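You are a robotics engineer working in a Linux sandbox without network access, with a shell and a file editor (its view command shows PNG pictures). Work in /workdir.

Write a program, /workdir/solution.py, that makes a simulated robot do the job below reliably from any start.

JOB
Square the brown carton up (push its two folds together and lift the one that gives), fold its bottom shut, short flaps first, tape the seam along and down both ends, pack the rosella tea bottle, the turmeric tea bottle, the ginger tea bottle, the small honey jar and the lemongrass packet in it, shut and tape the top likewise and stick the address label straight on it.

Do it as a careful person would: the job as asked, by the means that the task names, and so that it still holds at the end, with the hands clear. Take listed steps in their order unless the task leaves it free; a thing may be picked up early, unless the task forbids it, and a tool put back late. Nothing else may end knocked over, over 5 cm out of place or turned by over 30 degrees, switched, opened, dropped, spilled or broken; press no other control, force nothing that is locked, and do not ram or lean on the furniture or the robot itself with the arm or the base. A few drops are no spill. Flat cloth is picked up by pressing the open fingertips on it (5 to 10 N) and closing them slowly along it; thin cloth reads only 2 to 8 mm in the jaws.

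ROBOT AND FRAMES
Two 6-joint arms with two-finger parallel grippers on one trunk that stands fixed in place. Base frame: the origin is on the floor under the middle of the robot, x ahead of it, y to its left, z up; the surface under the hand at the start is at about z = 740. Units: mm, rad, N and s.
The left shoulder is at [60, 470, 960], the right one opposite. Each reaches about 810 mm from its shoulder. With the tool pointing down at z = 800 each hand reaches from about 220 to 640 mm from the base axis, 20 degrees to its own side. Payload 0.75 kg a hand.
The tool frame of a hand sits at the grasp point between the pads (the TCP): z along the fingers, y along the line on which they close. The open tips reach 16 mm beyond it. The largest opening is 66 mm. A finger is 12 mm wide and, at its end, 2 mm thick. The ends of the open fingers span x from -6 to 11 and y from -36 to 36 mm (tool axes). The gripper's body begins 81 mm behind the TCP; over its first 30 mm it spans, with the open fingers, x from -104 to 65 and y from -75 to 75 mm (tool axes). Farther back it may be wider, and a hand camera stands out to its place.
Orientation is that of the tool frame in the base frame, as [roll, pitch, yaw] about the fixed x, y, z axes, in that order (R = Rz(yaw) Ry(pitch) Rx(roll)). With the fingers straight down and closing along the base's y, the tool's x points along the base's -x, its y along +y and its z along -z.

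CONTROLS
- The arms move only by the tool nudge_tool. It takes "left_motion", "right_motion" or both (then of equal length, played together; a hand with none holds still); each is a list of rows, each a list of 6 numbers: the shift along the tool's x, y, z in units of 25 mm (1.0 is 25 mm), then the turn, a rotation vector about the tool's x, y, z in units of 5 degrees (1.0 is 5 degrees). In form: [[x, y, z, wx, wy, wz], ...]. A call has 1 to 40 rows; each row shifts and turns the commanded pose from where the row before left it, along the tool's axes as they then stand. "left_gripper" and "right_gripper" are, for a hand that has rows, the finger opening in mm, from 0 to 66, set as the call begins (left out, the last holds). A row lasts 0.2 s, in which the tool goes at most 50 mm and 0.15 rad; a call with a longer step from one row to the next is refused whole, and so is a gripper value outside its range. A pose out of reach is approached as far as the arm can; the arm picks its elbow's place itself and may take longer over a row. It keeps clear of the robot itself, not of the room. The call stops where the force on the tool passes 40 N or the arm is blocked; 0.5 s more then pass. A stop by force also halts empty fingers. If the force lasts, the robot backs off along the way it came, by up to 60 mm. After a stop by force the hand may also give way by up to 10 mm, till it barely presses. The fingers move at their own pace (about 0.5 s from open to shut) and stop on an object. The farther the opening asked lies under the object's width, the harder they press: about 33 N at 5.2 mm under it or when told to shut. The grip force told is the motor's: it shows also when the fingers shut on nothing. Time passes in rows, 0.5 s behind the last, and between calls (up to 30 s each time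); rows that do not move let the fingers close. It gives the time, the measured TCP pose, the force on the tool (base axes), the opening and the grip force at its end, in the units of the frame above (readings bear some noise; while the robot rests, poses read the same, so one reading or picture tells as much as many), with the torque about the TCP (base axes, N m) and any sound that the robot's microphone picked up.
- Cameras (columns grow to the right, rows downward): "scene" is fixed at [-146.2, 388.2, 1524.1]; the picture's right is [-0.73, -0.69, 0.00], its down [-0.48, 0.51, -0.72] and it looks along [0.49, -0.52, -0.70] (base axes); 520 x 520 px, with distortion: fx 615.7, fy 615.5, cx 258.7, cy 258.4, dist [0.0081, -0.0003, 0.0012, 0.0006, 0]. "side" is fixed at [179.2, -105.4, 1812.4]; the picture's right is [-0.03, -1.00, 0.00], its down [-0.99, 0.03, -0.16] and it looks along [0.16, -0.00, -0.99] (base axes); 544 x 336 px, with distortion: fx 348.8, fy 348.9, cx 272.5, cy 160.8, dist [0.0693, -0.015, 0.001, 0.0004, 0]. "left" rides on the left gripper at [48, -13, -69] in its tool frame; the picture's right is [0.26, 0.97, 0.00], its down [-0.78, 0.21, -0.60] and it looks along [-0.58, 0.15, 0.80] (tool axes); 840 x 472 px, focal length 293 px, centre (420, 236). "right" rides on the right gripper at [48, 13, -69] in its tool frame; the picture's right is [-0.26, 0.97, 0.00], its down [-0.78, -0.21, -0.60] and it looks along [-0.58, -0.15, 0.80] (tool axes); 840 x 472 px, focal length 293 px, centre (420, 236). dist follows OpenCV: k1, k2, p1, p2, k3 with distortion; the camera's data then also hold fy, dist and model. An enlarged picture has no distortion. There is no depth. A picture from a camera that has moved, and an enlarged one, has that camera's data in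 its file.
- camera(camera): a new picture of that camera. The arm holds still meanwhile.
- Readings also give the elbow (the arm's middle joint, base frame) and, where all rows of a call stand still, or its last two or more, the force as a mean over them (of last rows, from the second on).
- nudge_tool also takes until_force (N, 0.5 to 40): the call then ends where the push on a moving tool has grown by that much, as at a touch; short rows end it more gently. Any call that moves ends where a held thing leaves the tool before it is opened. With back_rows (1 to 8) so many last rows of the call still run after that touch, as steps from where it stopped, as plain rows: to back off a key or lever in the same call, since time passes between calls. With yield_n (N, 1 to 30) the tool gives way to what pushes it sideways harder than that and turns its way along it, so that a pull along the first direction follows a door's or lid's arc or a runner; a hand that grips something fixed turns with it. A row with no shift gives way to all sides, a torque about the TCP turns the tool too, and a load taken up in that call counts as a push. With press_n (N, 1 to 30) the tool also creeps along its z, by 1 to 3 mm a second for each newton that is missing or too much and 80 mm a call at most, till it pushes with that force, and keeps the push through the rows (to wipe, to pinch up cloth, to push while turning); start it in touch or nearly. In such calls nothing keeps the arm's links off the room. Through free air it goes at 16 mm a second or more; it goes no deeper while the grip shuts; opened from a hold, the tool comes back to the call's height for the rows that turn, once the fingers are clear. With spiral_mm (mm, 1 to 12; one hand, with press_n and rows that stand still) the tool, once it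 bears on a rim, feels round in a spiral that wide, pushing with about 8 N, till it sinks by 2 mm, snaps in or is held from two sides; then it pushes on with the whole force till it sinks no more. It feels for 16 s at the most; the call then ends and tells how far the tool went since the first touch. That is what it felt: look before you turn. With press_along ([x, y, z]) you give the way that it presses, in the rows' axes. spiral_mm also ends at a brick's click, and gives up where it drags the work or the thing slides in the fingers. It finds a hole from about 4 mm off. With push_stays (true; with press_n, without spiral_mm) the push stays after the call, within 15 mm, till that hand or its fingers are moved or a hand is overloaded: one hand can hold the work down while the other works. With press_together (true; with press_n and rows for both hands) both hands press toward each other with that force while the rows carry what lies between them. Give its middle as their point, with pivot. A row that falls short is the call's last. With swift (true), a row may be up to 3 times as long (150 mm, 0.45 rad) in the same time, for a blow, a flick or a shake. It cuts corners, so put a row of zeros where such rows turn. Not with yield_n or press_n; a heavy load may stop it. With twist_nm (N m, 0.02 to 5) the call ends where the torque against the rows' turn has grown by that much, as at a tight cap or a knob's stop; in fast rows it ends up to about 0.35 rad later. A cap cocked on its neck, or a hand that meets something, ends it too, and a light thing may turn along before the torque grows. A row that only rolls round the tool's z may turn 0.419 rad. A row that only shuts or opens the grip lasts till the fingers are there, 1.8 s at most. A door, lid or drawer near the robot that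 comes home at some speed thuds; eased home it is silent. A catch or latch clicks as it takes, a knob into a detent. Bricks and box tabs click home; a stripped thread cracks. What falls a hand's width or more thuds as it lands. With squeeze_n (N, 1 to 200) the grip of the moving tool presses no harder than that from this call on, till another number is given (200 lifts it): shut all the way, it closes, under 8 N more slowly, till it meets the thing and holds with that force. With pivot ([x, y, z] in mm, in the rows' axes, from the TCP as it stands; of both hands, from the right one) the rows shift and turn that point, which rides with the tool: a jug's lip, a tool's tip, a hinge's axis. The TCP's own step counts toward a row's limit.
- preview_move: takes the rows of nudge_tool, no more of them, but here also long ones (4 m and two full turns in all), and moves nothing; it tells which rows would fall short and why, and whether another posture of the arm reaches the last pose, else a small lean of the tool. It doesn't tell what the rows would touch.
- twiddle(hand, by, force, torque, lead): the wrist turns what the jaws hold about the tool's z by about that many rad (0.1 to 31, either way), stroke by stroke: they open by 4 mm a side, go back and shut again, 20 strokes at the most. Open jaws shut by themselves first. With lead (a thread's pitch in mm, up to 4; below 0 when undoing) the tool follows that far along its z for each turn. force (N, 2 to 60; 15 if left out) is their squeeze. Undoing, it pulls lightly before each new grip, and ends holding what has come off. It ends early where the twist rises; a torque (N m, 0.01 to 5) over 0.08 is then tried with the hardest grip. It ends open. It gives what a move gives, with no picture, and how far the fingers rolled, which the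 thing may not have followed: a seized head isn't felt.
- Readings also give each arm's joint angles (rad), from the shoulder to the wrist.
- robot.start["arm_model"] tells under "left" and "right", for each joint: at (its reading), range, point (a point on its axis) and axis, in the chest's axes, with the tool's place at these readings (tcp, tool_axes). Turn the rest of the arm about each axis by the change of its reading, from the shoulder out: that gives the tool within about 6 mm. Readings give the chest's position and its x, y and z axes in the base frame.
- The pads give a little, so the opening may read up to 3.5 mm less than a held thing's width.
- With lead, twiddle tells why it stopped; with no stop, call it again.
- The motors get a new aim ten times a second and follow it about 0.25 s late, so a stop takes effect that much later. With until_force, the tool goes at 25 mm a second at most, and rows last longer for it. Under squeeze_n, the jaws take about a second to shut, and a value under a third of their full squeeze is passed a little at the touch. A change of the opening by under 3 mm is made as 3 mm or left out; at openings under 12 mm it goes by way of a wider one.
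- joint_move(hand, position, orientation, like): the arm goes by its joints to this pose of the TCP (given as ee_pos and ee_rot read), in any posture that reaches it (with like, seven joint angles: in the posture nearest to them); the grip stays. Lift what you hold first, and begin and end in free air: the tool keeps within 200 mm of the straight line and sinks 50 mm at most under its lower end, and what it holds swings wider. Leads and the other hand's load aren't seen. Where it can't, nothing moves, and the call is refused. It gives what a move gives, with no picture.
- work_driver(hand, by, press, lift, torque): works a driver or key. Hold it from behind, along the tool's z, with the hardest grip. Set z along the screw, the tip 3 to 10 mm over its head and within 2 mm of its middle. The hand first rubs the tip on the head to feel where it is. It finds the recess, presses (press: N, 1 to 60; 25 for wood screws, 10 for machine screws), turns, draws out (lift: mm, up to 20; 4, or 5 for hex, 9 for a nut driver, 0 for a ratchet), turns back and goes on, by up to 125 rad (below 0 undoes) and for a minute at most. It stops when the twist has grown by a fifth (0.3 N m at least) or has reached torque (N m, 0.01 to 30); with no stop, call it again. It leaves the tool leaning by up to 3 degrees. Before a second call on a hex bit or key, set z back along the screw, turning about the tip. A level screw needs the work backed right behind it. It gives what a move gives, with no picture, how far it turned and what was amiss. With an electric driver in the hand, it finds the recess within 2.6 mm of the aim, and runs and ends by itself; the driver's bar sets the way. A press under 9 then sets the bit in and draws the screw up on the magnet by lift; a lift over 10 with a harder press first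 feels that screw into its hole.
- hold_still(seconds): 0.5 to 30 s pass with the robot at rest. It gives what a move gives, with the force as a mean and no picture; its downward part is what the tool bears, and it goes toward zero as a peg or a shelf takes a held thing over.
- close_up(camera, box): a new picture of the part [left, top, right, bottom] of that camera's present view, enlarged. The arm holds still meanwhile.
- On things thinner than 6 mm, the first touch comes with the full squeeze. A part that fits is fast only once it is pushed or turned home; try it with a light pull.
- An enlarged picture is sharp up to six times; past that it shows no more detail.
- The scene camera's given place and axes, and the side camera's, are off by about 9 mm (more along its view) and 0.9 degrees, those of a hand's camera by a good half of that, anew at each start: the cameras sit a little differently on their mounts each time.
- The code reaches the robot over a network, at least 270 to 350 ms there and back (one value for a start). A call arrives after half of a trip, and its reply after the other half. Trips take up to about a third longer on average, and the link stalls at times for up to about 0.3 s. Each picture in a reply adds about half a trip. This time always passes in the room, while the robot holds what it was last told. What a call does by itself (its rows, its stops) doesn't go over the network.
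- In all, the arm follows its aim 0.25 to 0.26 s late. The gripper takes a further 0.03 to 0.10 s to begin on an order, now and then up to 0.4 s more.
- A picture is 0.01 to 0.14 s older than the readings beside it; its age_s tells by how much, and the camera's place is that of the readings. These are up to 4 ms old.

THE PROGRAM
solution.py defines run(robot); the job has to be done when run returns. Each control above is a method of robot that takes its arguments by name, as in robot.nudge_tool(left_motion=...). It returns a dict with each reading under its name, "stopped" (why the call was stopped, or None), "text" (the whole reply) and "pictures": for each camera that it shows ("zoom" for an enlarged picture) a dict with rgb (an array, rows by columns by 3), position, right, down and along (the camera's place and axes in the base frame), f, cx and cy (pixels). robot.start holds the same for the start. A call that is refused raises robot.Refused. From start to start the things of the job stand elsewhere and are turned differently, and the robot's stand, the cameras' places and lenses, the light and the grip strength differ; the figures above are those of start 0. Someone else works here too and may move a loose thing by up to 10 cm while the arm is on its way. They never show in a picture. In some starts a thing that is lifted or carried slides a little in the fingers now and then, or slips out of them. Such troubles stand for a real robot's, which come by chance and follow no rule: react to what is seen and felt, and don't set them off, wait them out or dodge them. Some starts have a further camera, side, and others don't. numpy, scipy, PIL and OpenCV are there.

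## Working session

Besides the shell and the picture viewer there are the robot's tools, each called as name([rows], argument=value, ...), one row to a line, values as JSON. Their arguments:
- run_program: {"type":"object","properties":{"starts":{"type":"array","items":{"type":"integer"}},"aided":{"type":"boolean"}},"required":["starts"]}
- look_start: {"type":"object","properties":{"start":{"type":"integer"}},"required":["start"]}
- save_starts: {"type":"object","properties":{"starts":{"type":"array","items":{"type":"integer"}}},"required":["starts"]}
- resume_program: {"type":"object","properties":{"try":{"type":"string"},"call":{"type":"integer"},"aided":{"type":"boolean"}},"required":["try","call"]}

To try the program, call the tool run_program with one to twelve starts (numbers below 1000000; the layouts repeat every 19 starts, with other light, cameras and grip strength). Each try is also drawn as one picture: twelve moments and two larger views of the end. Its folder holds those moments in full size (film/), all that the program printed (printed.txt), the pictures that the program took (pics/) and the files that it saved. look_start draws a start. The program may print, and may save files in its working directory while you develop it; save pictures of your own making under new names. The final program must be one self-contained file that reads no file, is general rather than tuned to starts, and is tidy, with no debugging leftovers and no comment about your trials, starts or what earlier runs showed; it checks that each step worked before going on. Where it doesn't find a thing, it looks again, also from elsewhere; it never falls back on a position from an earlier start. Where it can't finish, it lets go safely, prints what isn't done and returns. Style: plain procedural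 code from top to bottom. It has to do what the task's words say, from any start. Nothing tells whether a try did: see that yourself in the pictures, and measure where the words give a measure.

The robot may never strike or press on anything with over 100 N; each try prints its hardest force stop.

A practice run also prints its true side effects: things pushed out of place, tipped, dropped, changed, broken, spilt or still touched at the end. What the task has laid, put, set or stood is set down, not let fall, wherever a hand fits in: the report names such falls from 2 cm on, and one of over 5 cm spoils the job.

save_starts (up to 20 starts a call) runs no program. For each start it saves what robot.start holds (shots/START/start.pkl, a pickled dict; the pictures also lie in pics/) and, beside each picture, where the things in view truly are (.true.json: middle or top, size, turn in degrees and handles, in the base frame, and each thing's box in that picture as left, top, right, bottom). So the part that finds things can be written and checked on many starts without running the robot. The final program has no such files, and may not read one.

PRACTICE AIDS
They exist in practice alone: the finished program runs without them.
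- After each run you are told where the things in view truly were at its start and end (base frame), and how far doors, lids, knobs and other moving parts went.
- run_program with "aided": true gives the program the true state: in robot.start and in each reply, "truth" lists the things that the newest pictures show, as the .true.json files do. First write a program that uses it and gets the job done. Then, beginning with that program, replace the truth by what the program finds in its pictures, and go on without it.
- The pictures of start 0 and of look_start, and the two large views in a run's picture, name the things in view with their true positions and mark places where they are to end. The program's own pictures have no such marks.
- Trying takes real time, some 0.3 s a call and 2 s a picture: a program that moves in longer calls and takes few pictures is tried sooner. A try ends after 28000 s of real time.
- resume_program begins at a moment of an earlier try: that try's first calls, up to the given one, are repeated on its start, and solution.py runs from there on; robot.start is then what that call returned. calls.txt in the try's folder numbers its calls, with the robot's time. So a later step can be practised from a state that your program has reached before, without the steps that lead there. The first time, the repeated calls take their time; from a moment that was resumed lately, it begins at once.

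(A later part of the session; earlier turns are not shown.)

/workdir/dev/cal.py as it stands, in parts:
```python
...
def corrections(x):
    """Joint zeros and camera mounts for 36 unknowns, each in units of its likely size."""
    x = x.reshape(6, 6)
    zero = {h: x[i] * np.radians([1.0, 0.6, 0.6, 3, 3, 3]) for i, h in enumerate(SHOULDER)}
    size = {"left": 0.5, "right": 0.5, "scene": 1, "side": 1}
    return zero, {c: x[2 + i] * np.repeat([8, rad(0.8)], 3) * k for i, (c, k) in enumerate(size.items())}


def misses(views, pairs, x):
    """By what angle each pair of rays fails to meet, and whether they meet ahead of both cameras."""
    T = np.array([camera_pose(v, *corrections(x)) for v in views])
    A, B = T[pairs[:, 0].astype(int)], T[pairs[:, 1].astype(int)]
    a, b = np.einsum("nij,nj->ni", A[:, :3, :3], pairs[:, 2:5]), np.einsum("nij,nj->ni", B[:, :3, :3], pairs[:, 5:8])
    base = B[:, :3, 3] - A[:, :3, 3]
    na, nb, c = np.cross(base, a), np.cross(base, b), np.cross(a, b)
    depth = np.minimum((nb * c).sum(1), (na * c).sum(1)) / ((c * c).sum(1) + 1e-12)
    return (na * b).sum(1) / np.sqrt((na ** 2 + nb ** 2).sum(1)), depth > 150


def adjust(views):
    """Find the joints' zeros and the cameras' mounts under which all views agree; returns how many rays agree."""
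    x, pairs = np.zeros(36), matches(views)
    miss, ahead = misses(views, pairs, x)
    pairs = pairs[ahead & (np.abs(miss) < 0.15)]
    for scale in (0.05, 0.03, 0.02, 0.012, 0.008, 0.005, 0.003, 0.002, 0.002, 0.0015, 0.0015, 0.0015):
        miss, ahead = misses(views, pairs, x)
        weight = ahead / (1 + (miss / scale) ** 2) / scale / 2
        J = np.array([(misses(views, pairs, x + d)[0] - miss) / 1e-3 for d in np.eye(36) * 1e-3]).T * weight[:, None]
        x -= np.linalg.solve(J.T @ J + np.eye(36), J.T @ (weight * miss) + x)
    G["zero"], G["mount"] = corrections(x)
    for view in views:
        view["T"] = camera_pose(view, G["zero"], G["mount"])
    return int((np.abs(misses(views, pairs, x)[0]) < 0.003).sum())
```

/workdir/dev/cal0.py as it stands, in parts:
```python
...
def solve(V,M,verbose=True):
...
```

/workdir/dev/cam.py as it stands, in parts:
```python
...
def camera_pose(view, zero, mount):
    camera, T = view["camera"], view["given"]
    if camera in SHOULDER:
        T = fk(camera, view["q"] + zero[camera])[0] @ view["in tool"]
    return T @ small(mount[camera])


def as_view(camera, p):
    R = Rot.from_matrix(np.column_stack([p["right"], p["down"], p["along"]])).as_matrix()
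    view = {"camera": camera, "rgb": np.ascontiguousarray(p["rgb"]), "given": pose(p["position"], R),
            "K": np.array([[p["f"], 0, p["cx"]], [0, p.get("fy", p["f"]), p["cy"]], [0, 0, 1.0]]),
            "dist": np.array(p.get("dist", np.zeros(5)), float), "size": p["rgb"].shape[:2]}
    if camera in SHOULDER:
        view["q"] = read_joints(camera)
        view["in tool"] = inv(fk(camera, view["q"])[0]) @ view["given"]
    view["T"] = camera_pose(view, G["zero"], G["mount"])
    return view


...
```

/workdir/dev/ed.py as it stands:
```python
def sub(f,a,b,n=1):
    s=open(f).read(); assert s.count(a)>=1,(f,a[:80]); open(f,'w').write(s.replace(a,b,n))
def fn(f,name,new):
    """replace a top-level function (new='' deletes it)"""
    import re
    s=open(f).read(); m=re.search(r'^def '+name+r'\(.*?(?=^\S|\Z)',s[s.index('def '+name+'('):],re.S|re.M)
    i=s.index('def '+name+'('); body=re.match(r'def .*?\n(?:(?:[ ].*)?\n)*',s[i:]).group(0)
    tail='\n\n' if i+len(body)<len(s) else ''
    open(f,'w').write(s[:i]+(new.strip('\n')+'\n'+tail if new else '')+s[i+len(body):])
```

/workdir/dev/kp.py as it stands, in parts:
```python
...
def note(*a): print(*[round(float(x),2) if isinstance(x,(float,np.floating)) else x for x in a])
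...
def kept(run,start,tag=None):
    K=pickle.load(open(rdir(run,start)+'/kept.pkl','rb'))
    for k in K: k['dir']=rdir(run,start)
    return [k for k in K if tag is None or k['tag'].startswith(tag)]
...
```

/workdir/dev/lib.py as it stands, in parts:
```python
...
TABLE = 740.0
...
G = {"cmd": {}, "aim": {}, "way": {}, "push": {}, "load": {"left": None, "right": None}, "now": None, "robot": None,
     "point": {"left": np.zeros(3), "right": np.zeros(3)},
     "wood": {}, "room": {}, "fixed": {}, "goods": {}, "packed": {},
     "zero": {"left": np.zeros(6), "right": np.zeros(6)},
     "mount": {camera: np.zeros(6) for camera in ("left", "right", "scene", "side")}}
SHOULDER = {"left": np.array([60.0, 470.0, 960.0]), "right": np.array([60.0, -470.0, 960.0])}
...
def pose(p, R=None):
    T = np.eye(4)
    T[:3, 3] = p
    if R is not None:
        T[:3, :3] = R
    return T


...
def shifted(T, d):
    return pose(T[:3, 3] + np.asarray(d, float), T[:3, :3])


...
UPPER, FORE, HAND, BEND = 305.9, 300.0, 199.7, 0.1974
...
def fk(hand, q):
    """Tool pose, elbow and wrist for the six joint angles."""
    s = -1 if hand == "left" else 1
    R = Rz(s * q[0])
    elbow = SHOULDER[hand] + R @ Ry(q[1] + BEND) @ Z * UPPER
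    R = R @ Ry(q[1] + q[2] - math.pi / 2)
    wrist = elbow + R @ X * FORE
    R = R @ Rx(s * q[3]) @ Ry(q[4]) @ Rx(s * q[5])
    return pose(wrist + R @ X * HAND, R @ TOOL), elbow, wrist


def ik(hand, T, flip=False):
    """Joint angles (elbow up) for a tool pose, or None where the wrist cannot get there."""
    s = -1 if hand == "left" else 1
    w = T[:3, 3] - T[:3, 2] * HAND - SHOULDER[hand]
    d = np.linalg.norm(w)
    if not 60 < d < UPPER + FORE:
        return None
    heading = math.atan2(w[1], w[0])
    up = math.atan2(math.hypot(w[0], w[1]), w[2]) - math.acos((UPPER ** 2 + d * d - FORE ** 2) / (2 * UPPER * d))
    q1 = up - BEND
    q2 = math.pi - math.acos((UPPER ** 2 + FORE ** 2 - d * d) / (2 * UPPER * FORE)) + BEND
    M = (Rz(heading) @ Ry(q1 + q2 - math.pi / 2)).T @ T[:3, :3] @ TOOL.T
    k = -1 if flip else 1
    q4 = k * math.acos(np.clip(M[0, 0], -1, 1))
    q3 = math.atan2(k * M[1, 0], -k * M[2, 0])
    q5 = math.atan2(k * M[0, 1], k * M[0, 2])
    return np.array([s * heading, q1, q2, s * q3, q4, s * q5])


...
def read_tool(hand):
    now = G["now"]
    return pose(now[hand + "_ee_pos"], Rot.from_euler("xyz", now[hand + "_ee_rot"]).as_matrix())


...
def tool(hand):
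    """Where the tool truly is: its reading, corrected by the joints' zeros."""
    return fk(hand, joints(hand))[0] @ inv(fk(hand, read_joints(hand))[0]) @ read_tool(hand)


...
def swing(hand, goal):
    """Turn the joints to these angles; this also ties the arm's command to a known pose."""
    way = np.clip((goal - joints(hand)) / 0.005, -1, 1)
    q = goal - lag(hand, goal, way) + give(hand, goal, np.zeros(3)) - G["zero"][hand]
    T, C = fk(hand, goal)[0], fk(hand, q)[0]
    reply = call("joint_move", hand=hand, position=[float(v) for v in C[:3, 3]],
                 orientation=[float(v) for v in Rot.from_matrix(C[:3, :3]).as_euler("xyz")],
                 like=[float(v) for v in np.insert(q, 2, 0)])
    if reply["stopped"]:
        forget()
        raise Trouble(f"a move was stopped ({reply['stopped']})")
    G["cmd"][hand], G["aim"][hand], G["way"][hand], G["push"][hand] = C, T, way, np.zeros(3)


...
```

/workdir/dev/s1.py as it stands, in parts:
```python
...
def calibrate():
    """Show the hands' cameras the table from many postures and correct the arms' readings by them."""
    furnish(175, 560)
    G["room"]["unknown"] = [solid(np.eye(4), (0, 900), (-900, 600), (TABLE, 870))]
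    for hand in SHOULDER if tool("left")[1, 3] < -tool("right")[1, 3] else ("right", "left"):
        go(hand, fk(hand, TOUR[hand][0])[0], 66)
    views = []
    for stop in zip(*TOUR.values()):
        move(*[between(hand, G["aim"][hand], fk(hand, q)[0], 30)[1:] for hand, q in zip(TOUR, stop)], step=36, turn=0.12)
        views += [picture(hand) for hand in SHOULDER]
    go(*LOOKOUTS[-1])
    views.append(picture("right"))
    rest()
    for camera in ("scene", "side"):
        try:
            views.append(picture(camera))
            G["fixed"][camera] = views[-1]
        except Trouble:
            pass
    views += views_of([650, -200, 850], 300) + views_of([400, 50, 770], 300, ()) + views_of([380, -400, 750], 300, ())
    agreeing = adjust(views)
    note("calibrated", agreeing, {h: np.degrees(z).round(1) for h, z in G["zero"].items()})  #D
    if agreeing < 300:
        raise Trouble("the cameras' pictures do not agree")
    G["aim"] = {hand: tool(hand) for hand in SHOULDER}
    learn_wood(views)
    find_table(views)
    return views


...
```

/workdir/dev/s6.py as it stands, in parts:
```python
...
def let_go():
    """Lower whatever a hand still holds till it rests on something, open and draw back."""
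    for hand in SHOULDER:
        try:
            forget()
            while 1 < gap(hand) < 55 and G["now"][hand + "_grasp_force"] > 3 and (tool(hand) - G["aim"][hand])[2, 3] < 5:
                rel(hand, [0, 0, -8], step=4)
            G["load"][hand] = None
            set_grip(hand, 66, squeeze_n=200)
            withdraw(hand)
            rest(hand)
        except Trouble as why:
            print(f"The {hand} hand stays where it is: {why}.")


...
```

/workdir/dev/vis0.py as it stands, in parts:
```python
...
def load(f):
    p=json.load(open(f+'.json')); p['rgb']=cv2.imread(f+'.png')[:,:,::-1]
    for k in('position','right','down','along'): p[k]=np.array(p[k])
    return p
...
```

```bash
cd /workdir/dev; python3 - <<'EOF'
from ed import *
sub('lib.py','''     "zero": {"left": np.zeros(6), "right": np.zeros(6)},''','''     "base": np.zeros(3), "zero": {"left": np.zeros(6), "right": np.zeros(6)},''')
sub('lib.py','elbow = SHOULDER[hand] + R @','elbow = SHOULDER[hand] + G["base"] + R @')
sub('lib.py','* HAND - SHOULDER[hand]\n','* HAND - SHOULDER[hand] - G["base"]\n')
sub('lib.py','pose(now[hand + "_ee_pos"], Rot','pose(now[hand + "_ee_pos"] + G["base"], Rot')
sub('lib.py','for v in C[:3, 3]],','for v in C[:3, 3] - G["base"]],')
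sub('cam.py','camera, T = view["camera"], view["given"]','camera, T = view["camera"], shifted(view["given"], G["base"])')
sub('cam.py','@ view["given"]\n','@ shifted(view["given"], G["base"])\n')
fn('cal.py','misses','''
def misses(views, pairs, x):
    """By what angle each pair of rays fails to meet, whether they meet ahead of both cameras, and at what height if they cross well."""
    T = np.array([camera_pose(v, *corrections(x)) for v in views])
    A, B = T[pairs[:, 0].astype(int)], T[pairs[:, 1].astype(int)]
    a, b = np.einsum("nij,nj->ni", A[:, :3, :3], pairs[:, 2:5]), np.einsum("nij,nj->ni", B[:, :3, :3], pairs[:, 5:8])
    base = B[:, :3, 3] - A[:, :3, 3]
    na, nb, c = np.cross(base, a), np.cross(base, b), np.cross(a, b)
    crossing = (c * c).sum(1) + 1e-12
    depth_a, depth_b = (nb * c).sum(1) / crossing, (na * c).sum(1) / crossing
    height = np.where(crossing > 0.09, A[:, 2, 3] + a[:, 2] * depth_a, 0)
    return (na * b).sum(1) / np.sqrt((na ** 2 + nb ** 2).sum(1)), np.minimum(depth_a, depth_b) > 150, height
''')
fn('cal.py','adjust','''
def adjust(views):
    """Find the joints' zeros and the cameras' mounts under which all views agree; returns how many rays agree.

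    The robot's height follows from the spots seen on the table and, 11 mm higher, on the flat carton."""
    x, pairs = np.zeros(36), matches(views)
    miss, ahead, _ = misses(views, pairs, x)
    pairs = pairs[ahead & (np.abs(miss) < 0.15)]
    for scale in (0.05, 0.03, 0.02, 0.012, 0.008, 0.005, 0.003, 0.002, 0.002, 0.0015, 0.0015, 0.0015):
        miss, ahead, height = misses(views, pairs, x)
        weight = ahead / (1 + (miss / scale) ** 2) / scale / 2
        J = np.array([(misses(views, pairs, x + d)[0] - miss) / 1e-3 for d in np.eye(36) * 1e-3]).T * weight[:, None]
        x -= np.linalg.solve(J.T @ J + np.eye(36), J.T @ (weight * miss) + x)
    G["zero"], G["mount"] = corrections(x)
    heights = height[np.abs(miss) < 0.003, None] - TABLE - [0, 11]
    G["base"] = G["base"] - Z * max(np.arange(-15, 15, 0.25), key=lambda rise: np.exp(-(heights - rise) ** 2 / 18).sum())
    for view in views:
        view["T"] = camera_pose(view, G["zero"], G["mount"])
    return len(heights)
''')
sub('s1.py','''    G["aim"] = {hand: tool(hand) for hand in SHOULDER}
''','''    for hand in SHOULDER:
        G["aim"][hand], G["cmd"][hand] = tool(hand), shifted(G["cmd"][hand], G["base"])
''')
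sub('s1.py','note("calibrated", agreeing,','note("calibrated", agreeing, G["base"][2],')
EOF
cat > /tmp/v.py <<'EOF'
exec(open('/workdir/dev/kp.py').read())
for s in map(int,sys.argv[1:]):
    k=kept(80,s,'tape gun')[0]; v=k['views']; G['base']=np.zeros(3)
    matches=lambda v: np.load(f'/tmp/pairs{s}.npy')
    print(s,adjust(v),G['base'][2],end=' | ')
EOF
python3 /tmp/v.py 1 4 5 6 7 9 10 11 12 13 15 18 2>&1; grep -n "ee_pos\|\"given\"" *.py | grep -v "^res.py\|^e[0-9]\|^t[0-9]\|_old\|^fit" | cut -c1-120
```

```text
1 20792 -1.25 | 4 21141 -5.25 | 5 17793 1.5 | 6 17585 -0.25 | 7 16882 -1.75 | 9 16049 -1.5 | 10 11382 -0.75 | 11 10754 1.5 | 12 19294 -1.75 | 13 10668 -2.5 | 15 28234 -0.75 | 18 14276 -5.75 | cal0.py:27:            now=p['now']; T=pose(now[cam+'_ee_pos'],Rot.from_euler('xyz',now[cam+'_ee_rot']).as_matrix())
cam.py:8:    camera, T = view["camera"], shifted(view["given"], G["base"])
cam.py:16:    view = {"camera": camera, "rgb": np.ascontiguousarray(p["rgb"]), "given": pose(p["position"], R),
cam.py:21:        view["in tool"] = inv(fk(camera, view["q"])[0]) @ shifted(view["given"], G["base"])
dry.py:20:                if 'left_ee_pos' in r['reply']: s.now=dict(r['reply'])
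dry.py:23:        s.T={h:pose(s.now[h+'_ee_pos'],Rot.from_euler('xyz',s.now[h+'_ee_rot']).as_matrix()) for h in SHOULDER
dry.py:29:            r[h+'_ee_pos']=list(s.T[h][:3,3]); r[h+'_ee_rot']=list(Rot.from_matrix(s.T[h][:3,:3]).as_euler('xy
dry2.py:15:            s.T={h:pose(s.now[h+'_ee_pos'],Rot.from_euler('xyz',s.now[h+'_ee_rot']).as_matrix()) for h in SHO
dry2.py:20:                T=fk(h,s.q[h])[0]; r[h+'_ee_pos']=list(T[:3,3]); r[h+'_ee_rot']=list(Rot.from_matrix(T[:3,:3]
lib.py:154:    return pose(now[hand + "_ee_pos"] + G["base"], Rot.from_euler("xyz", now[hand + "_ee_rot"]).as_matrix())
lib.py:179:    if "left_ee_pos" in reply:
lib.py:318:    if "left_ee_pos" not in robot.start:
mkres.py:11:now=next((r['reply'] for r in R[i::-1] if 'left_ee_pos' in r['reply']),None)
mkres.py:17:    G.update(g); G["robot"]=robot; G["last"]=robot.start; G["now"]=robot.start if "left_ee_pos" in robot.sta
rc.py:9:    if n0<=r['n']<=n1 and 'left_ee_pos' in r['reply'] and r['name'] not in('camera','close_up'):
rec.py:12:    if 'left_ee_pos' in p:
rec.py:13:        for h in('left','right'): s+=f" |{h[0]} {f(p[h+'_ee_pos'])} F {f(p[h+'_contact_force'])}"
rv.py:13:            if h+'_motion' in r['args'] or r['args'].get('hand')==h: s+=f" {h[0]}{np.array(p[h+'_ee_pos'])} F{n
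slides.py:10:        if 'left_ee_pos' not in q: continue
```

```bash
cd /workdir/dev; wc -l lib.py cam.py cal.py see.py room.py find.py s[0-9].py dbg.py tail.py; cat build.sh; cat ed.py
```

```text
   320 lib.py
    59 cam.py
    66 cal.py
   181 see.py
   146 room.py
   229 find.py
   288 s1.py
   302 s2.py
   180 s3.py
   264 s4.py
   181 s5.py
   163 s6.py
   106 dbg.py
    13 tail.py
  2498 total
#!/bin/sh
# usage: build.sh [res.py] exp.py  -> solution.py (dev build)
cd /workdir/dev; cat lib.py cam.py cal.py see.py room.py find.py s[0-9].py dbg.py "$@" tail.py > ../solution.py; python3 -m py_compile ../solution.py
def sub(f,a,b,n=1):
    s=open(f).read(); assert s.count(a)>=1,(f,a[:80]); open(f,'w').write(s.replace(a,b,n))
def fn(f,name,new):
    """replace a top-level function (new='' deletes it)"""
    import re
    s=open(f).read(); m=re.search(r'^def '+name+r'\(.*?(?=^\S|\Z)',s[s.index('def '+name+'('):],re.S|re.M)
    i=s.index('def '+name+'('); body=re.match(r'def .*?\n(?:(?:[ ].*)?\n)*',s[i:]).group(0)
    tail='\n\n' if i+len(body)<len(s) else ''
    open(f,'w').write(s[:i]+(new.strip('\n')+'\n'+tail if new else '')+s[i+len(body):])
```

```bash
cd /workdir/dev; cat s1.py
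```

```text
TOUR = {
    "left": [
        (0.68, -0.02, 1.79, 0, 1.37, 0.16), (1.12, 0.3, 0.87, 0.07, 2.04, 0.69), (-0.26, 0.4, 1.69, 0.63, 1.96, -0.51),
        (1.22, 0.1, 0.98, -0.69, 1.53, -2.04), (1.07, 0.07, 2.42, -1.96, 0.99, 0.02), (0.84, 0.75, 0.78, -0.29, 1.87, -1.54),
        (0.96, 0.26, 1.87, -0.58, 0.39, -1.32), (0.68, -0.45, 2.53, 0.41, 0.43, -1.86), (-0.51, -0.35, 2.54, 1.03, 0.96, -2.21),
        (-0.51, 0.25, 2.14, 0.76, 1.8, -2.19), (-0.28, 0.46, 1.74, 1.08, 1.59, -1.65), (0.39, -0.24, 2.44, 1.7, 1.16, -0.75),
        (0.98, 0.13, 2.01, 0.9, 0.49, 0.06), (0.55, -0.77, 2.46, 1.4, 0.55, 0.25), (0.8, 0.26, 2.02, 1.68, 0.51, -0.47),
        (-0.59, -0.4, 2.54, 1.09, 1.65, 0.91), (-0.28, -0.21, 2.68, 1.83, 0.6, 1.63), (1.17, -0.15, 1.43, -0.42, 1.12, 2.44),
        (0.42, 0.66, 0.68, 1.16, 1.83, 1.59)],
    "right": [
        (0.68, -0.02, 1.79, 0, 1.37, 0.16), (1.2, 0.17, 1, -0.45, 1.93, 0.12), (1.07, 0.03, 2.05, -1.82, 0.54, -1.25),
        (1.22, 0.36, 1.58, -0.69, 1.35, -0.95), (-0.3, 0.47, 1.44, 0.62, 1.98, -1.09), (-0.54, -0.68, 2.5, 0.55, 0.89, -1.82),
        (-0.34, -0.64, 1.97, 0.75, 1.42, -2.53), (1.16, 0.24, 0.83, -0.76, 1.53, -1.84), (1.16, 0.46, 0.74, -1.01, 1.97, -1.91),
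        (-0.8, -0.09, 2.57, 1, 1.52, -0.68), (-0.7, -0.08, 2.64, 1.38, 1.49, -0.31), (-0.7, -0.48, 2.26, 1.06, 1.76, 0.57),
        (0.61, 0.37, 1.85, 1.62, 0.62, 0.03), (0.68, -0.51, 2.28, 1.46, 0.35, 0.96), (-0.7, -0.2, 2.5, 0.9, 1.15, 2.37),
        (0.83, -0.58, 2.36, 0.04, 0.78, 1.68), (0.85, 0.11, 2.09, -0.89, 0.34, 2.59), (0.51, -0.62, 2.02, 0.69, 0.76, 1.08),
        (0.09, 0.36, 0.77, 1.4, 1.92, 1.84)],
}
LOOKOUTS = [("left", pose([330, 130, 1080], down(rad(-50), rad(-10)))), ("right", pose([330, -170, 1130], down(rad(50), rad(10)))),
            ("left", pose([400, 300, 1040], down(rad(-20), rad(-15)))), ("right", pose([400, -600, 1020], down(rad(80), rad(-10))))]


def views_of(point, radius, hands=SHOULDER):
    return [close_view(camera, point, radius) for camera in G["fixed"]] + [picture(hand) for hand in hands]


def calibrate():
    """Show the hands' cameras the table from many postures and correct the arms' readings by them."""
    furnish(175, 560)
    G["room"]["unknown"] = [solid(np.eye(4), (0, 900), (-900, 600), (TABLE, 870))]
    for hand in SHOULDER if tool("left")[1, 3] < -tool("right")[1, 3] else ("right", "left"):
        go(hand, fk(hand, TOUR[hand][0])[0], 66)
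    views = []
    for stop in zip(*TOUR.values()):
        move(*[between(hand, G["aim"][hand], fk(hand, q)[0], 30)[1:] for hand, q in zip(TOUR, stop)], step=36, turn=0.12)
        views += [picture(hand) for hand in SHOULDER]
    go(*LOOKOUTS[-1])
    views.append(picture("right"))
    rest()
    for camera in ("scene", "side"):
        try:
            views.append(picture(camera))
            G["fixed"][camera] = views[-1]
        except Trouble:
            pass
    views += views_of([650, -200, 850], 300) + views_of([400, 50, 770], 300, ()) + views_of([380, -400, 750], 300, ())
    agreeing = adjust(views)
    note("calibrated", agreeing, G["base"][2], {h: np.degrees(z).round(1) for h, z in G["zero"].items()})  #D
    if agreeing < 300:
        raise Trouble("the cameras' pictures do not agree")
    for hand in SHOULDER:
        G["aim"][hand], G["cmd"][hand] = tool(hand), shifted(G["cmd"][hand], G["base"])
    learn_wood(views)
    find_table(views)
    return views


def sought(finder, what, views):
    """What a finder makes of the views; where it finds nothing, the hands look from elsewhere too."""
    for hand, lookout in LOOKOUTS + [(None, None)]:
        found = finder(views)
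        keep(what, views)  #D
        if found is not None:
            rest()
            return found
        if hand:
            rest(*[h for h in SHOULDER if h != hand])
            go(hand, lookout, 66)
            views = views + [picture(hand)]
    raise Trouble(f"the {what} cannot be seen")


def survey():
    views = calibrate()
    G["goods"] = dict.fromkeys(["jar", "packet", "bottle 1", "bottle 2", "bottle 3"])
    G["gun"], G["label"] = sought(find_gun, "tape gun", views), sought(find_label, "label", views)
    G["flat"] = sought(find_flat, "flat carton", views)
    look_for_goods()
    del G["room"]["unknown"]
    G["work"] = pose([max(355, G["table"]["near"] + 105), -160, TABLE], Rz(rad(68)))
    fit_frame()  #D


def look_for_goods():
    rest()
    sought(find_goods, "goods", views_of([400, 80, 790], 330))
    audit_goods()  #D


def kind_of(name):
    return GOODS[name.split()[0]]


def good_balls(name):
    """Balls that cover a good, in its own frame."""
    good = kind_of(name)
    r = good["radius"] or 27
    return np.array([(x, 0, z, r) for x in (-good["half"][0] / 2, good["half"][0] / 2) for z in np.linspace(r - 4, good["height"] - r, 4)])


def opening_for(name):
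    return min(65, kind_of(name)["width"] + 19)


def grips(hand, name, depth, leans=(0, 12, 24, 36, 48), T=None, without=()):
    """Poses in which the hand can take a good by its top, the best first."""
    T, solids, found = G["goods"][name] if T is None else T, obstacles(name, "table", *without), []
    radial = bearing(hand, T[:3, 3])
    for heading in heading_of(T) + np.array([0, math.pi]) if name == "packet" else radial + np.radians(np.arange(-120, 121, 15)):
        for lean in leans:
            P = pose(T[:3, 3] + Z * (kind_of(name)["height"] - depth), down(heading, rad(lean)))
            room = room_for(hand, [raised(P, h) for h in (0, 20, 45, 80)], opening_for(name), solids)
            if room > 4:
                found.append((abs(wrapped(heading - radial)) * 2 + lean / 8 - min(room, 18), P))
    return [P for _, P in sorted(found, key=lambda f: f[0])]


def last_look(hand, kind, T):
    """How far (mm, mm, degrees) a good under the hand stands from frame T, by its colour and by its outline."""
    views = [picture(hand)]
    colour, seen = spots_of(views, kind, *(T[:2, 3:] + [-64, 64]), 1)[0]
    fits = [pinned(views, kind, seen)] + [pinned(views, kind, T, 7)] * int(colour < 0.7)
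    note("   looks", round(colour, 2), [((F - T)[:2, 3].round(1).tolist(), round(float(e), 2)) for F, e in fits]); keep("last " + kind, views)  #D
    best = max(fits, key=lambda f: f[1])[0]
    if colour < 0.3 or np.linalg.norm((best - seen)[:2, 3]) > 25:
        raise Trouble(f"the {kind} is not where it was")
    return [*(best - T)[:2, 3], deg(wrapped(heading_of(best) - heading_of(T), math.pi)) * (kind == "packet")]


def take(hand, name, P):
    """Close on a good after a last look at it; returns the hand's pose in the good's frame."""
    T, good, kind = G["goods"][name], kind_of(name), name.split()[0]
    above = TABLE + good["height"] + 26 - P[2, 3]
    go(hand, raised(P, 80), opening_for(name))
    for limit in (18, 7):
        offset = settle(hand, raised(P, above), (1, 1, 0), 1.5)
        x = last_look(hand, kind, T)
        note("last look", name, np.round(x, 1))  #D
        T, P, shift = nudged(T, x), nudged(T, x) @ inv(T) @ P, math.hypot(*x[:2])
        if shift > limit or abs(x[2]) > limit or room_for(hand, [P], opening_for(name), obstacles(name, "table")) < -3:
            raise Trouble(f"the {kind} is not where it was")
        if shift < 7:
            break
    mv(hand, [raised(shifted(P, offset), above - 6), shifted(P, offset)], step=6)
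    rel(hand, [0, 0, 0], grip=0, rest=6, squeeze_n=22)
    st("took " + name, [hand])  #D
    if not holds(hand, name):
        set_grip(hand, opening_for(name))
        raise Trouble(f"the {kind} is not in the jaws")
    return inv(T) @ tool(hand)


def holds(hand, name):
    return abs(gap(hand) - kind_of(name)["width"]) < 6


def gauge_good(hand, name, D):
    """The hand's pose in the frame of the good that it carries: D, unless the good is clearly seen to have slid."""
    if not holds(hand, name):
        raise Trouble(f"the {name.split()[0]} slipped from the jaws")
    T, good = tool(hand) @ inv(D), kind_of(name)
    views = views_of(at(T, [0, 0, good["height"] / 2]), 110, [hand])
    keep("held " + name, views); KEPT[-1]["T"] = T  #D

    def hanging(x):
        return T @ pose(D[:3, 3] + unit(np.cross(D[:3, 1], Z)) * x[1] + Z * x[2], rotv(D[:3, 1], rad(x[0]))) @ pose(-D[:3, 3])

    def outline(x):
        return [at(hanging(x), part) for part in [good["top"], *good["body"]]]

    x, score = fit(views, outline, (9, 8, 9))
    slid = score > fit(views, outline, (1, 1.5, 1.5))[1] + 0.115
    note("held", name, x, round(score, 2), "SLID" * int(slid)); audit_held(name, T, hanging(x * slid))  #D
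    return inv(hanging(x)) @ tool(hand) if slid else D


def set_down(hand, Q, opening, aside=(0, 0, 0)):
    """Lower what the hand holds till it stands, open gently and rise off it; above a rim's height it keeps aside."""
    Q = shifted(Q, settle(hand, pose([*(Q[:3, 3] + aside)[:2], G["aim"][hand][2, 3] - 6], Q[:3, :3]), (1, 1, 0), 1.5))
    for height, step in ((122, 12), (116, 4), (45, 12), (12, 8), (-1.5, 3)):
        if G["aim"][hand][2, 3] > Q[2, 3] + height:
            mv(hand, shifted(raised(Q, height), np.multiply(aside, height > 120)), step=step)
            st(f"set {height}", [hand])  #D
            if tool(hand)[2, 3] > Q[2, 3] + height + 11:
                raise Trouble("something is in the way of setting down")
    width = gap(hand)
    rel(hand, [0, 0, 0], grip=0, rest=4, squeeze_n=3)
    set_grip(hand, min(66, width + 5))
    set_grip(hand, opening)
    mv(hand, raised(Q, 40), step=8)


def carry(hand, name, P, path, spot, opening, aside=(0, 0, 0)):
    """Take a good in pose P, carry it along a path and stand it on a spot; if that fails, it is put back."""
    T, D = G["goods"][name], take(hand, name, P)
    try:
        mv(hand, path[0], step=10)
        mv(hand, path[1:], step=15)
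        set_down(hand, spot @ gauge_good(hand, name, D), opening, aside)
    except Trouble:
        st("trouble", [hand]); audit_goods(True)  #D
        nearest = int(np.argmin([np.linalg.norm((C - tool(hand))[:3, 3] * [1, 1, 0.3]) for C in path]))
        mv(hand, path[nearest::-1], step=12)
        if holds(hand, name):
            set_down(hand, T @ gauge_good(hand, name, D), opening_for(name))
        raise
    rel(hand, [0, 0, max(80, (path[-1] - spot @ D)[2, 3] - kind_of(name)["height"]) - 40], step=12)


def carry_path(hand, name, P, spot):
    """The lowest free way on which a good, held in pose P, gets over a spot; None if there is none."""
    T, solids, width = G["goods"][name], obstacles(name, "table"), kind_of(name)["width"]
    Q, load = spot @ inv(T) @ P, carried(inv(P) @ T, good_balls(name))
    if room_for(hand, [raised(Q, h) for h in (0, 20, 45, 80)], opening_for(name), solids) < 6:
        return None
    need = min(15, room_for(hand, [P], width, solids, load) - 2, room_for(hand, [Q], width, solids, load) - 2)
    for lift in (30, 90, 135):
        path = between(hand, raised(P, lift), raised(Q, lift), 12)
        if room_for(hand, [raised(P, lift / 2)] + path + [raised(Q, lift / 2)], width, solids, load) > need:
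            return path
    return None


def transfer_plan(name, spots):
    for P in grips("left", name, 7)[:12]:
        for spot in spots:
            path = carry_path("left", name, P, spot)
            if path:
                return P, path, spot
    return None


def transfer(name, spots):
    """The left hand stands a good on the first of the spots that it can take it to."""
    plan = transfer_plan(name, spots)
    if plan is None:
        raise Trouble(f"no way is free for the {name.split()[0]}")
    note("transfer", name, show_frame(G["goods"][name]), "->", show_frame(plan[2]), "lift", round(plan[1][0][2, 3] - plan[0][2, 3]), "lean", round(deg(math.acos(-plan[0][2, 2]))))  #D
    carry("left", name, *plan, opening_for(name))
    stand_good(name, plan[2])
    audit_goods(True)  #D


def free_spots(name, xs, ys, cost, busy):
    """Frames, the cheapest first, in which a good would stand clear of the other things and of the busy balls."""
    solids, T, found = obstacles(name, "table"), G["goods"][name], []
    points = grid(xs, ys, TABLE, 15).reshape(-1, 3)
    for p in points[on_table(points, 45)]:
        column = np.array([(*p[:2], TABLE + z, 44 if name == "packet" else 25) for z in (25, 55, 85)])
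        room = distance(column, solids)
        if room > 15 and not in_the_way(name, pose(p), busy, 22 + 22 * (name == "packet")):
            found.append((cost(p) - min(room, 50), p))
    turns = np.radians([0, 45, -45, 90, -90])
    return [pose(p, Rz(turn) @ T[:3, :3]) for _, p in sorted(found, key=lambda f: f[0])[:40] for turn in turns]


def in_the_way(name, T, busy, margin):
    good = kind_of(name)
    (a, b), r = good["half"], good["radius"]
    return len(busy) > 0 and distance(busy, [solid(T, (-a, a), (-b, b), (0, good["height"] - 0.65 * r), r)]) < margin


def first_to_move(name):
    """The good itself if the left hand gets at it, else the one that keeps the hand from it."""
    near = sorted(G["goods"], key=lambda n: np.linalg.norm(G["goods"][n][:3, 3] - G["goods"][name][:3, 3]))
    free = [n for n in near if grips("left", n, 7)]
    return next((n for n in free if grips("left", name, 7, without=[n])), (free + near)[0])


def make_room(busy):
    """Stand the goods that are in the way of the coming moves aside."""
    for _ in range(12):
        names = [name for name, T in G["goods"].items() if in_the_way(name, T, busy, 14)]
        if not names:
            return
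        name = first_to_move(max(names, key=lambda n: G["goods"][n][1, 3] + 1000 * bool(grips("left", n, 7))))
        start = G["goods"][name][:3, 3]
        try:
            transfer(name, free_spots(name, (200, 600), (60, 440), lambda p: 0.08 * np.linalg.norm(p - start), busy))
            if len(names) > 1:
                continue
        except Trouble as why:
            note("TROUBLE", why)  #D
            withdraw("left")
        look_for_goods()
    raise Trouble("the goods cannot be stood aside")
```

```bash
cd /workdir/dev; cat room.py
```

```text
REST = {"left": pose([360, 430, 1000], down(rad(-80), rad(20))), "right": pose([360, -440, 1080], down(rad(80), rad(20)))}


def solid(T, xs, ys, zs, radius=0):
    """A box in a frame, grown by a radius."""
    low, high = np.array([xs, ys, zs], float).T
    return inv(T @ pose((low + high) / 2)), (high - low) / 2, radius


def furnish(near, far):
    """The table, the board behind it and the robot's own stand as obstacles."""
    world, wide = np.eye(4), (-2000, 2000)
    G["room"]["table"] = [solid(world, (near, 2000), wide, (0, TABLE))]
    G["room"]["board"] = [solid(pose([far, 0, TABLE], Ry(rad(12))), (0, 300), (-480, 120), (0, 420))]
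    G["room"]["stand"] = [solid(world, (-500, 172), wide, (0, 834))] + [solid(pose(p), (0, 0), (0, 0), (-130, -20), 88) for p in SHOULDER.values()]


def hand_balls(hand, opening):
    """Balls (x, y, z, radius) in the tool's axes that cover a hand and its wrist."""
    balls = [(51, -13 if hand == "left" else 13, -82, 18), (30, 0, -98, 14), (-58, 0, -118, 29), (-88, 0, -118, 29),
             (0, 0, -130, 42), (0, 0, -165, 42), (0, 0, -200, 47)]
    balls += [(x, y, -88, 15) for x in (-12, 12) for y in np.linspace(-62, 62, 7)]
    for z in (13, 5, -6, -20, -38, -60):
        r = 0.2 * (16 - z) + 1.5
        wide = 6 + 0.34 * (16 - z) - r
        balls += [(x, side * (opening / 2 + r - 1), z, r) for side in (-1, 1) for x in (-wide, wide)]
    return np.array(balls, float)


def carried(T, balls):
    return np.c_[at(T, balls[:, :3]), balls[:, 3]]


def arm_balls(hand, q, opening):
    T, elbow, wrist = fk(hand, q)
    forearm = np.c_[np.linspace(wrist, elbow, 7)[1:], np.full(6, 42)]
    return np.vstack([carried(T, hand_balls(hand, opening)), forearm])


def distance(balls, solids):
    """The least gap between balls and solids."""
    if not solids:
        return 1000.0
    frames, halves, radii = (np.array(column) for column in zip(*solids))
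    d = np.abs(balls[:, :3] @ frames[:, :3, :3].transpose(0, 2, 1) + frames[:, None, :3, 3]) - halves[:, None]
    return float((np.linalg.norm(np.maximum(d, 0), axis=2) + np.minimum(d.max(2), 0) - radii[:, None] - balls[:, 3]).min())


def obstacles(*without):
    return [s for name, solids in G["room"].items() if not name.startswith(without) for s in solids]


def posture(hand, T, flip=False):
    """Joint angles for a pose that lies well within the arm's reach, else None."""
    q = ik(hand, T, flip)
    if q is None or np.linalg.norm(at(T, [0, 0, -HAND]) - SHOULDER[hand]) > 599 or abs(q[4]) < 0.15:
        return None
    return q if within(q - G["zero"][hand], 0.06) else None


def room_for(hand, poses, opening, solids, load=None):
    """The least gap that the arm and its load keep at these poses; -1000 if one is out of reach."""
    postures = [posture(hand, T) for T in poses]
    if any(q is None for q in postures) or (len(poses) > 1 and np.abs(np.diff(postures, axis=0)).max() > 2.5):
        return -1000.0
    balls = [arm_balls(hand, q, opening) for q in postures] + ([] if load is None else [carried(T, load) for T in poses])
    return distance(np.vstack(balls), solids)


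def route(hand, start, goal):
    """Joint angles at which to stop on a free way to the goal."""
    other = "left" if hand == "right" else "right"
    solids, others = obstacles(), arm_balls(other, joints(other), gap(other))

    def room(q):
        balls = arm_balls(hand, q, gap(hand))
        apart = np.linalg.norm(balls[:, None, :3] - others[:, :3], axis=2) - balls[:, 3:] - others[:, 3]
        return min(distance(balls, solids), apart.min() - 25)

    ends = [(fk(hand, q)[0][:3, 3], room(q)) for q in (start, goal)]

    def free(q):
        need = min(25, *(gap_ + 0.15 * np.linalg.norm(fk(hand, q)[0][:3, 3] - p) for p, gap_ in ends)) - 4
        return within(q - G["zero"][hand], 0.01) and room(q) > need

    chance = np.random.default_rng(0)
    for spread in np.linspace(0, 0.7, 1500):
        vias = [start + (goal - start) * t + chance.normal(0, spread, 6) for t in (0.25, 0.75)] if spread else []
        legs = list(zip([start] + vias, vias + [goal]))
        if all(free(q) and q[2] > 0.45 for q in vias) and all(
                free(q) for a, b in legs for q in np.linspace(a, b, 3 + int(np.abs(b - a).max() / 0.05))[1:-1]):
            return [q for a, b in legs for q in np.linspace(a, b, 2 + int((np.abs(b - a) * [1, 1, 1, 0.8, 1, 0.3]).max() / 0.9))[1:]]
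    raise Trouble(f"the {hand} hand finds no free way")


def set_grip(hand, opening, **options):
    return rel(hand, [0, 0, 0], grip=opening, rest=3, **options)


def go(hand, T, opening=None, flip=False):
    """Take an empty hand to a pose by a free way, its fingers set first."""
    if opening is not None and abs(gap(hand) - opening) > 2:
        set_grip(hand, opening, squeeze_n=200)
    goal = ik(hand, T, flip)
    if goal is None:
        raise Trouble(f"the {hand} hand cannot reach {np.round(T[:3, 3])}")
    for q in route(hand, joints(hand), goal):
        swing(hand, q)


def rest(*hands):
    for hand in hands or SHOULDER:
        if np.abs(G["aim"][hand] - REST[hand]).max() > 0.01:
            go(hand, REST[hand], 66)


def withdraw(*hands):
    """Back the hands out along their fingers and upward, as far as they can."""
    for hand in hands:
        back = -G["aim"][hand][:3, 2]
        for shift in (40 * back + 30 * Z, 40 * back, 20 * back):
            if ik(hand, shifted(G["aim"][hand], shift)) is not None:
                rel(hand, shift, step=10)
                break


def tip_at(point, R, end=(4, 0, 16)):
    """The pose with the fingers' ends at a point."""
    return pose(np.asarray(point, float) - R @ end, R)


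def leant(T, axis=None):
    """A pose of the left hand, leant about its fingertips toward the shoulder as far as the arm needs to reach it."""
    tip = at(T, (2, 0, 15))
    toward = np.cross(SHOULDER["left"] - tip, T[:3, 2])
    for angle in range(20):
        P = tip_at(tip, rotv(toward if axis is None else axis * (axis @ toward), rad(angle)) @ T[:3, :3], (2, 0, 15))
        if np.linalg.norm(at(P, [0, 0, -HAND]) - SHOULDER["left"]) < 600:
            break
    return P


def bearing(hand, point):
    return math.atan2(point[1] - SHOULDER[hand][1], point[0] - SHOULDER[hand][0])
```

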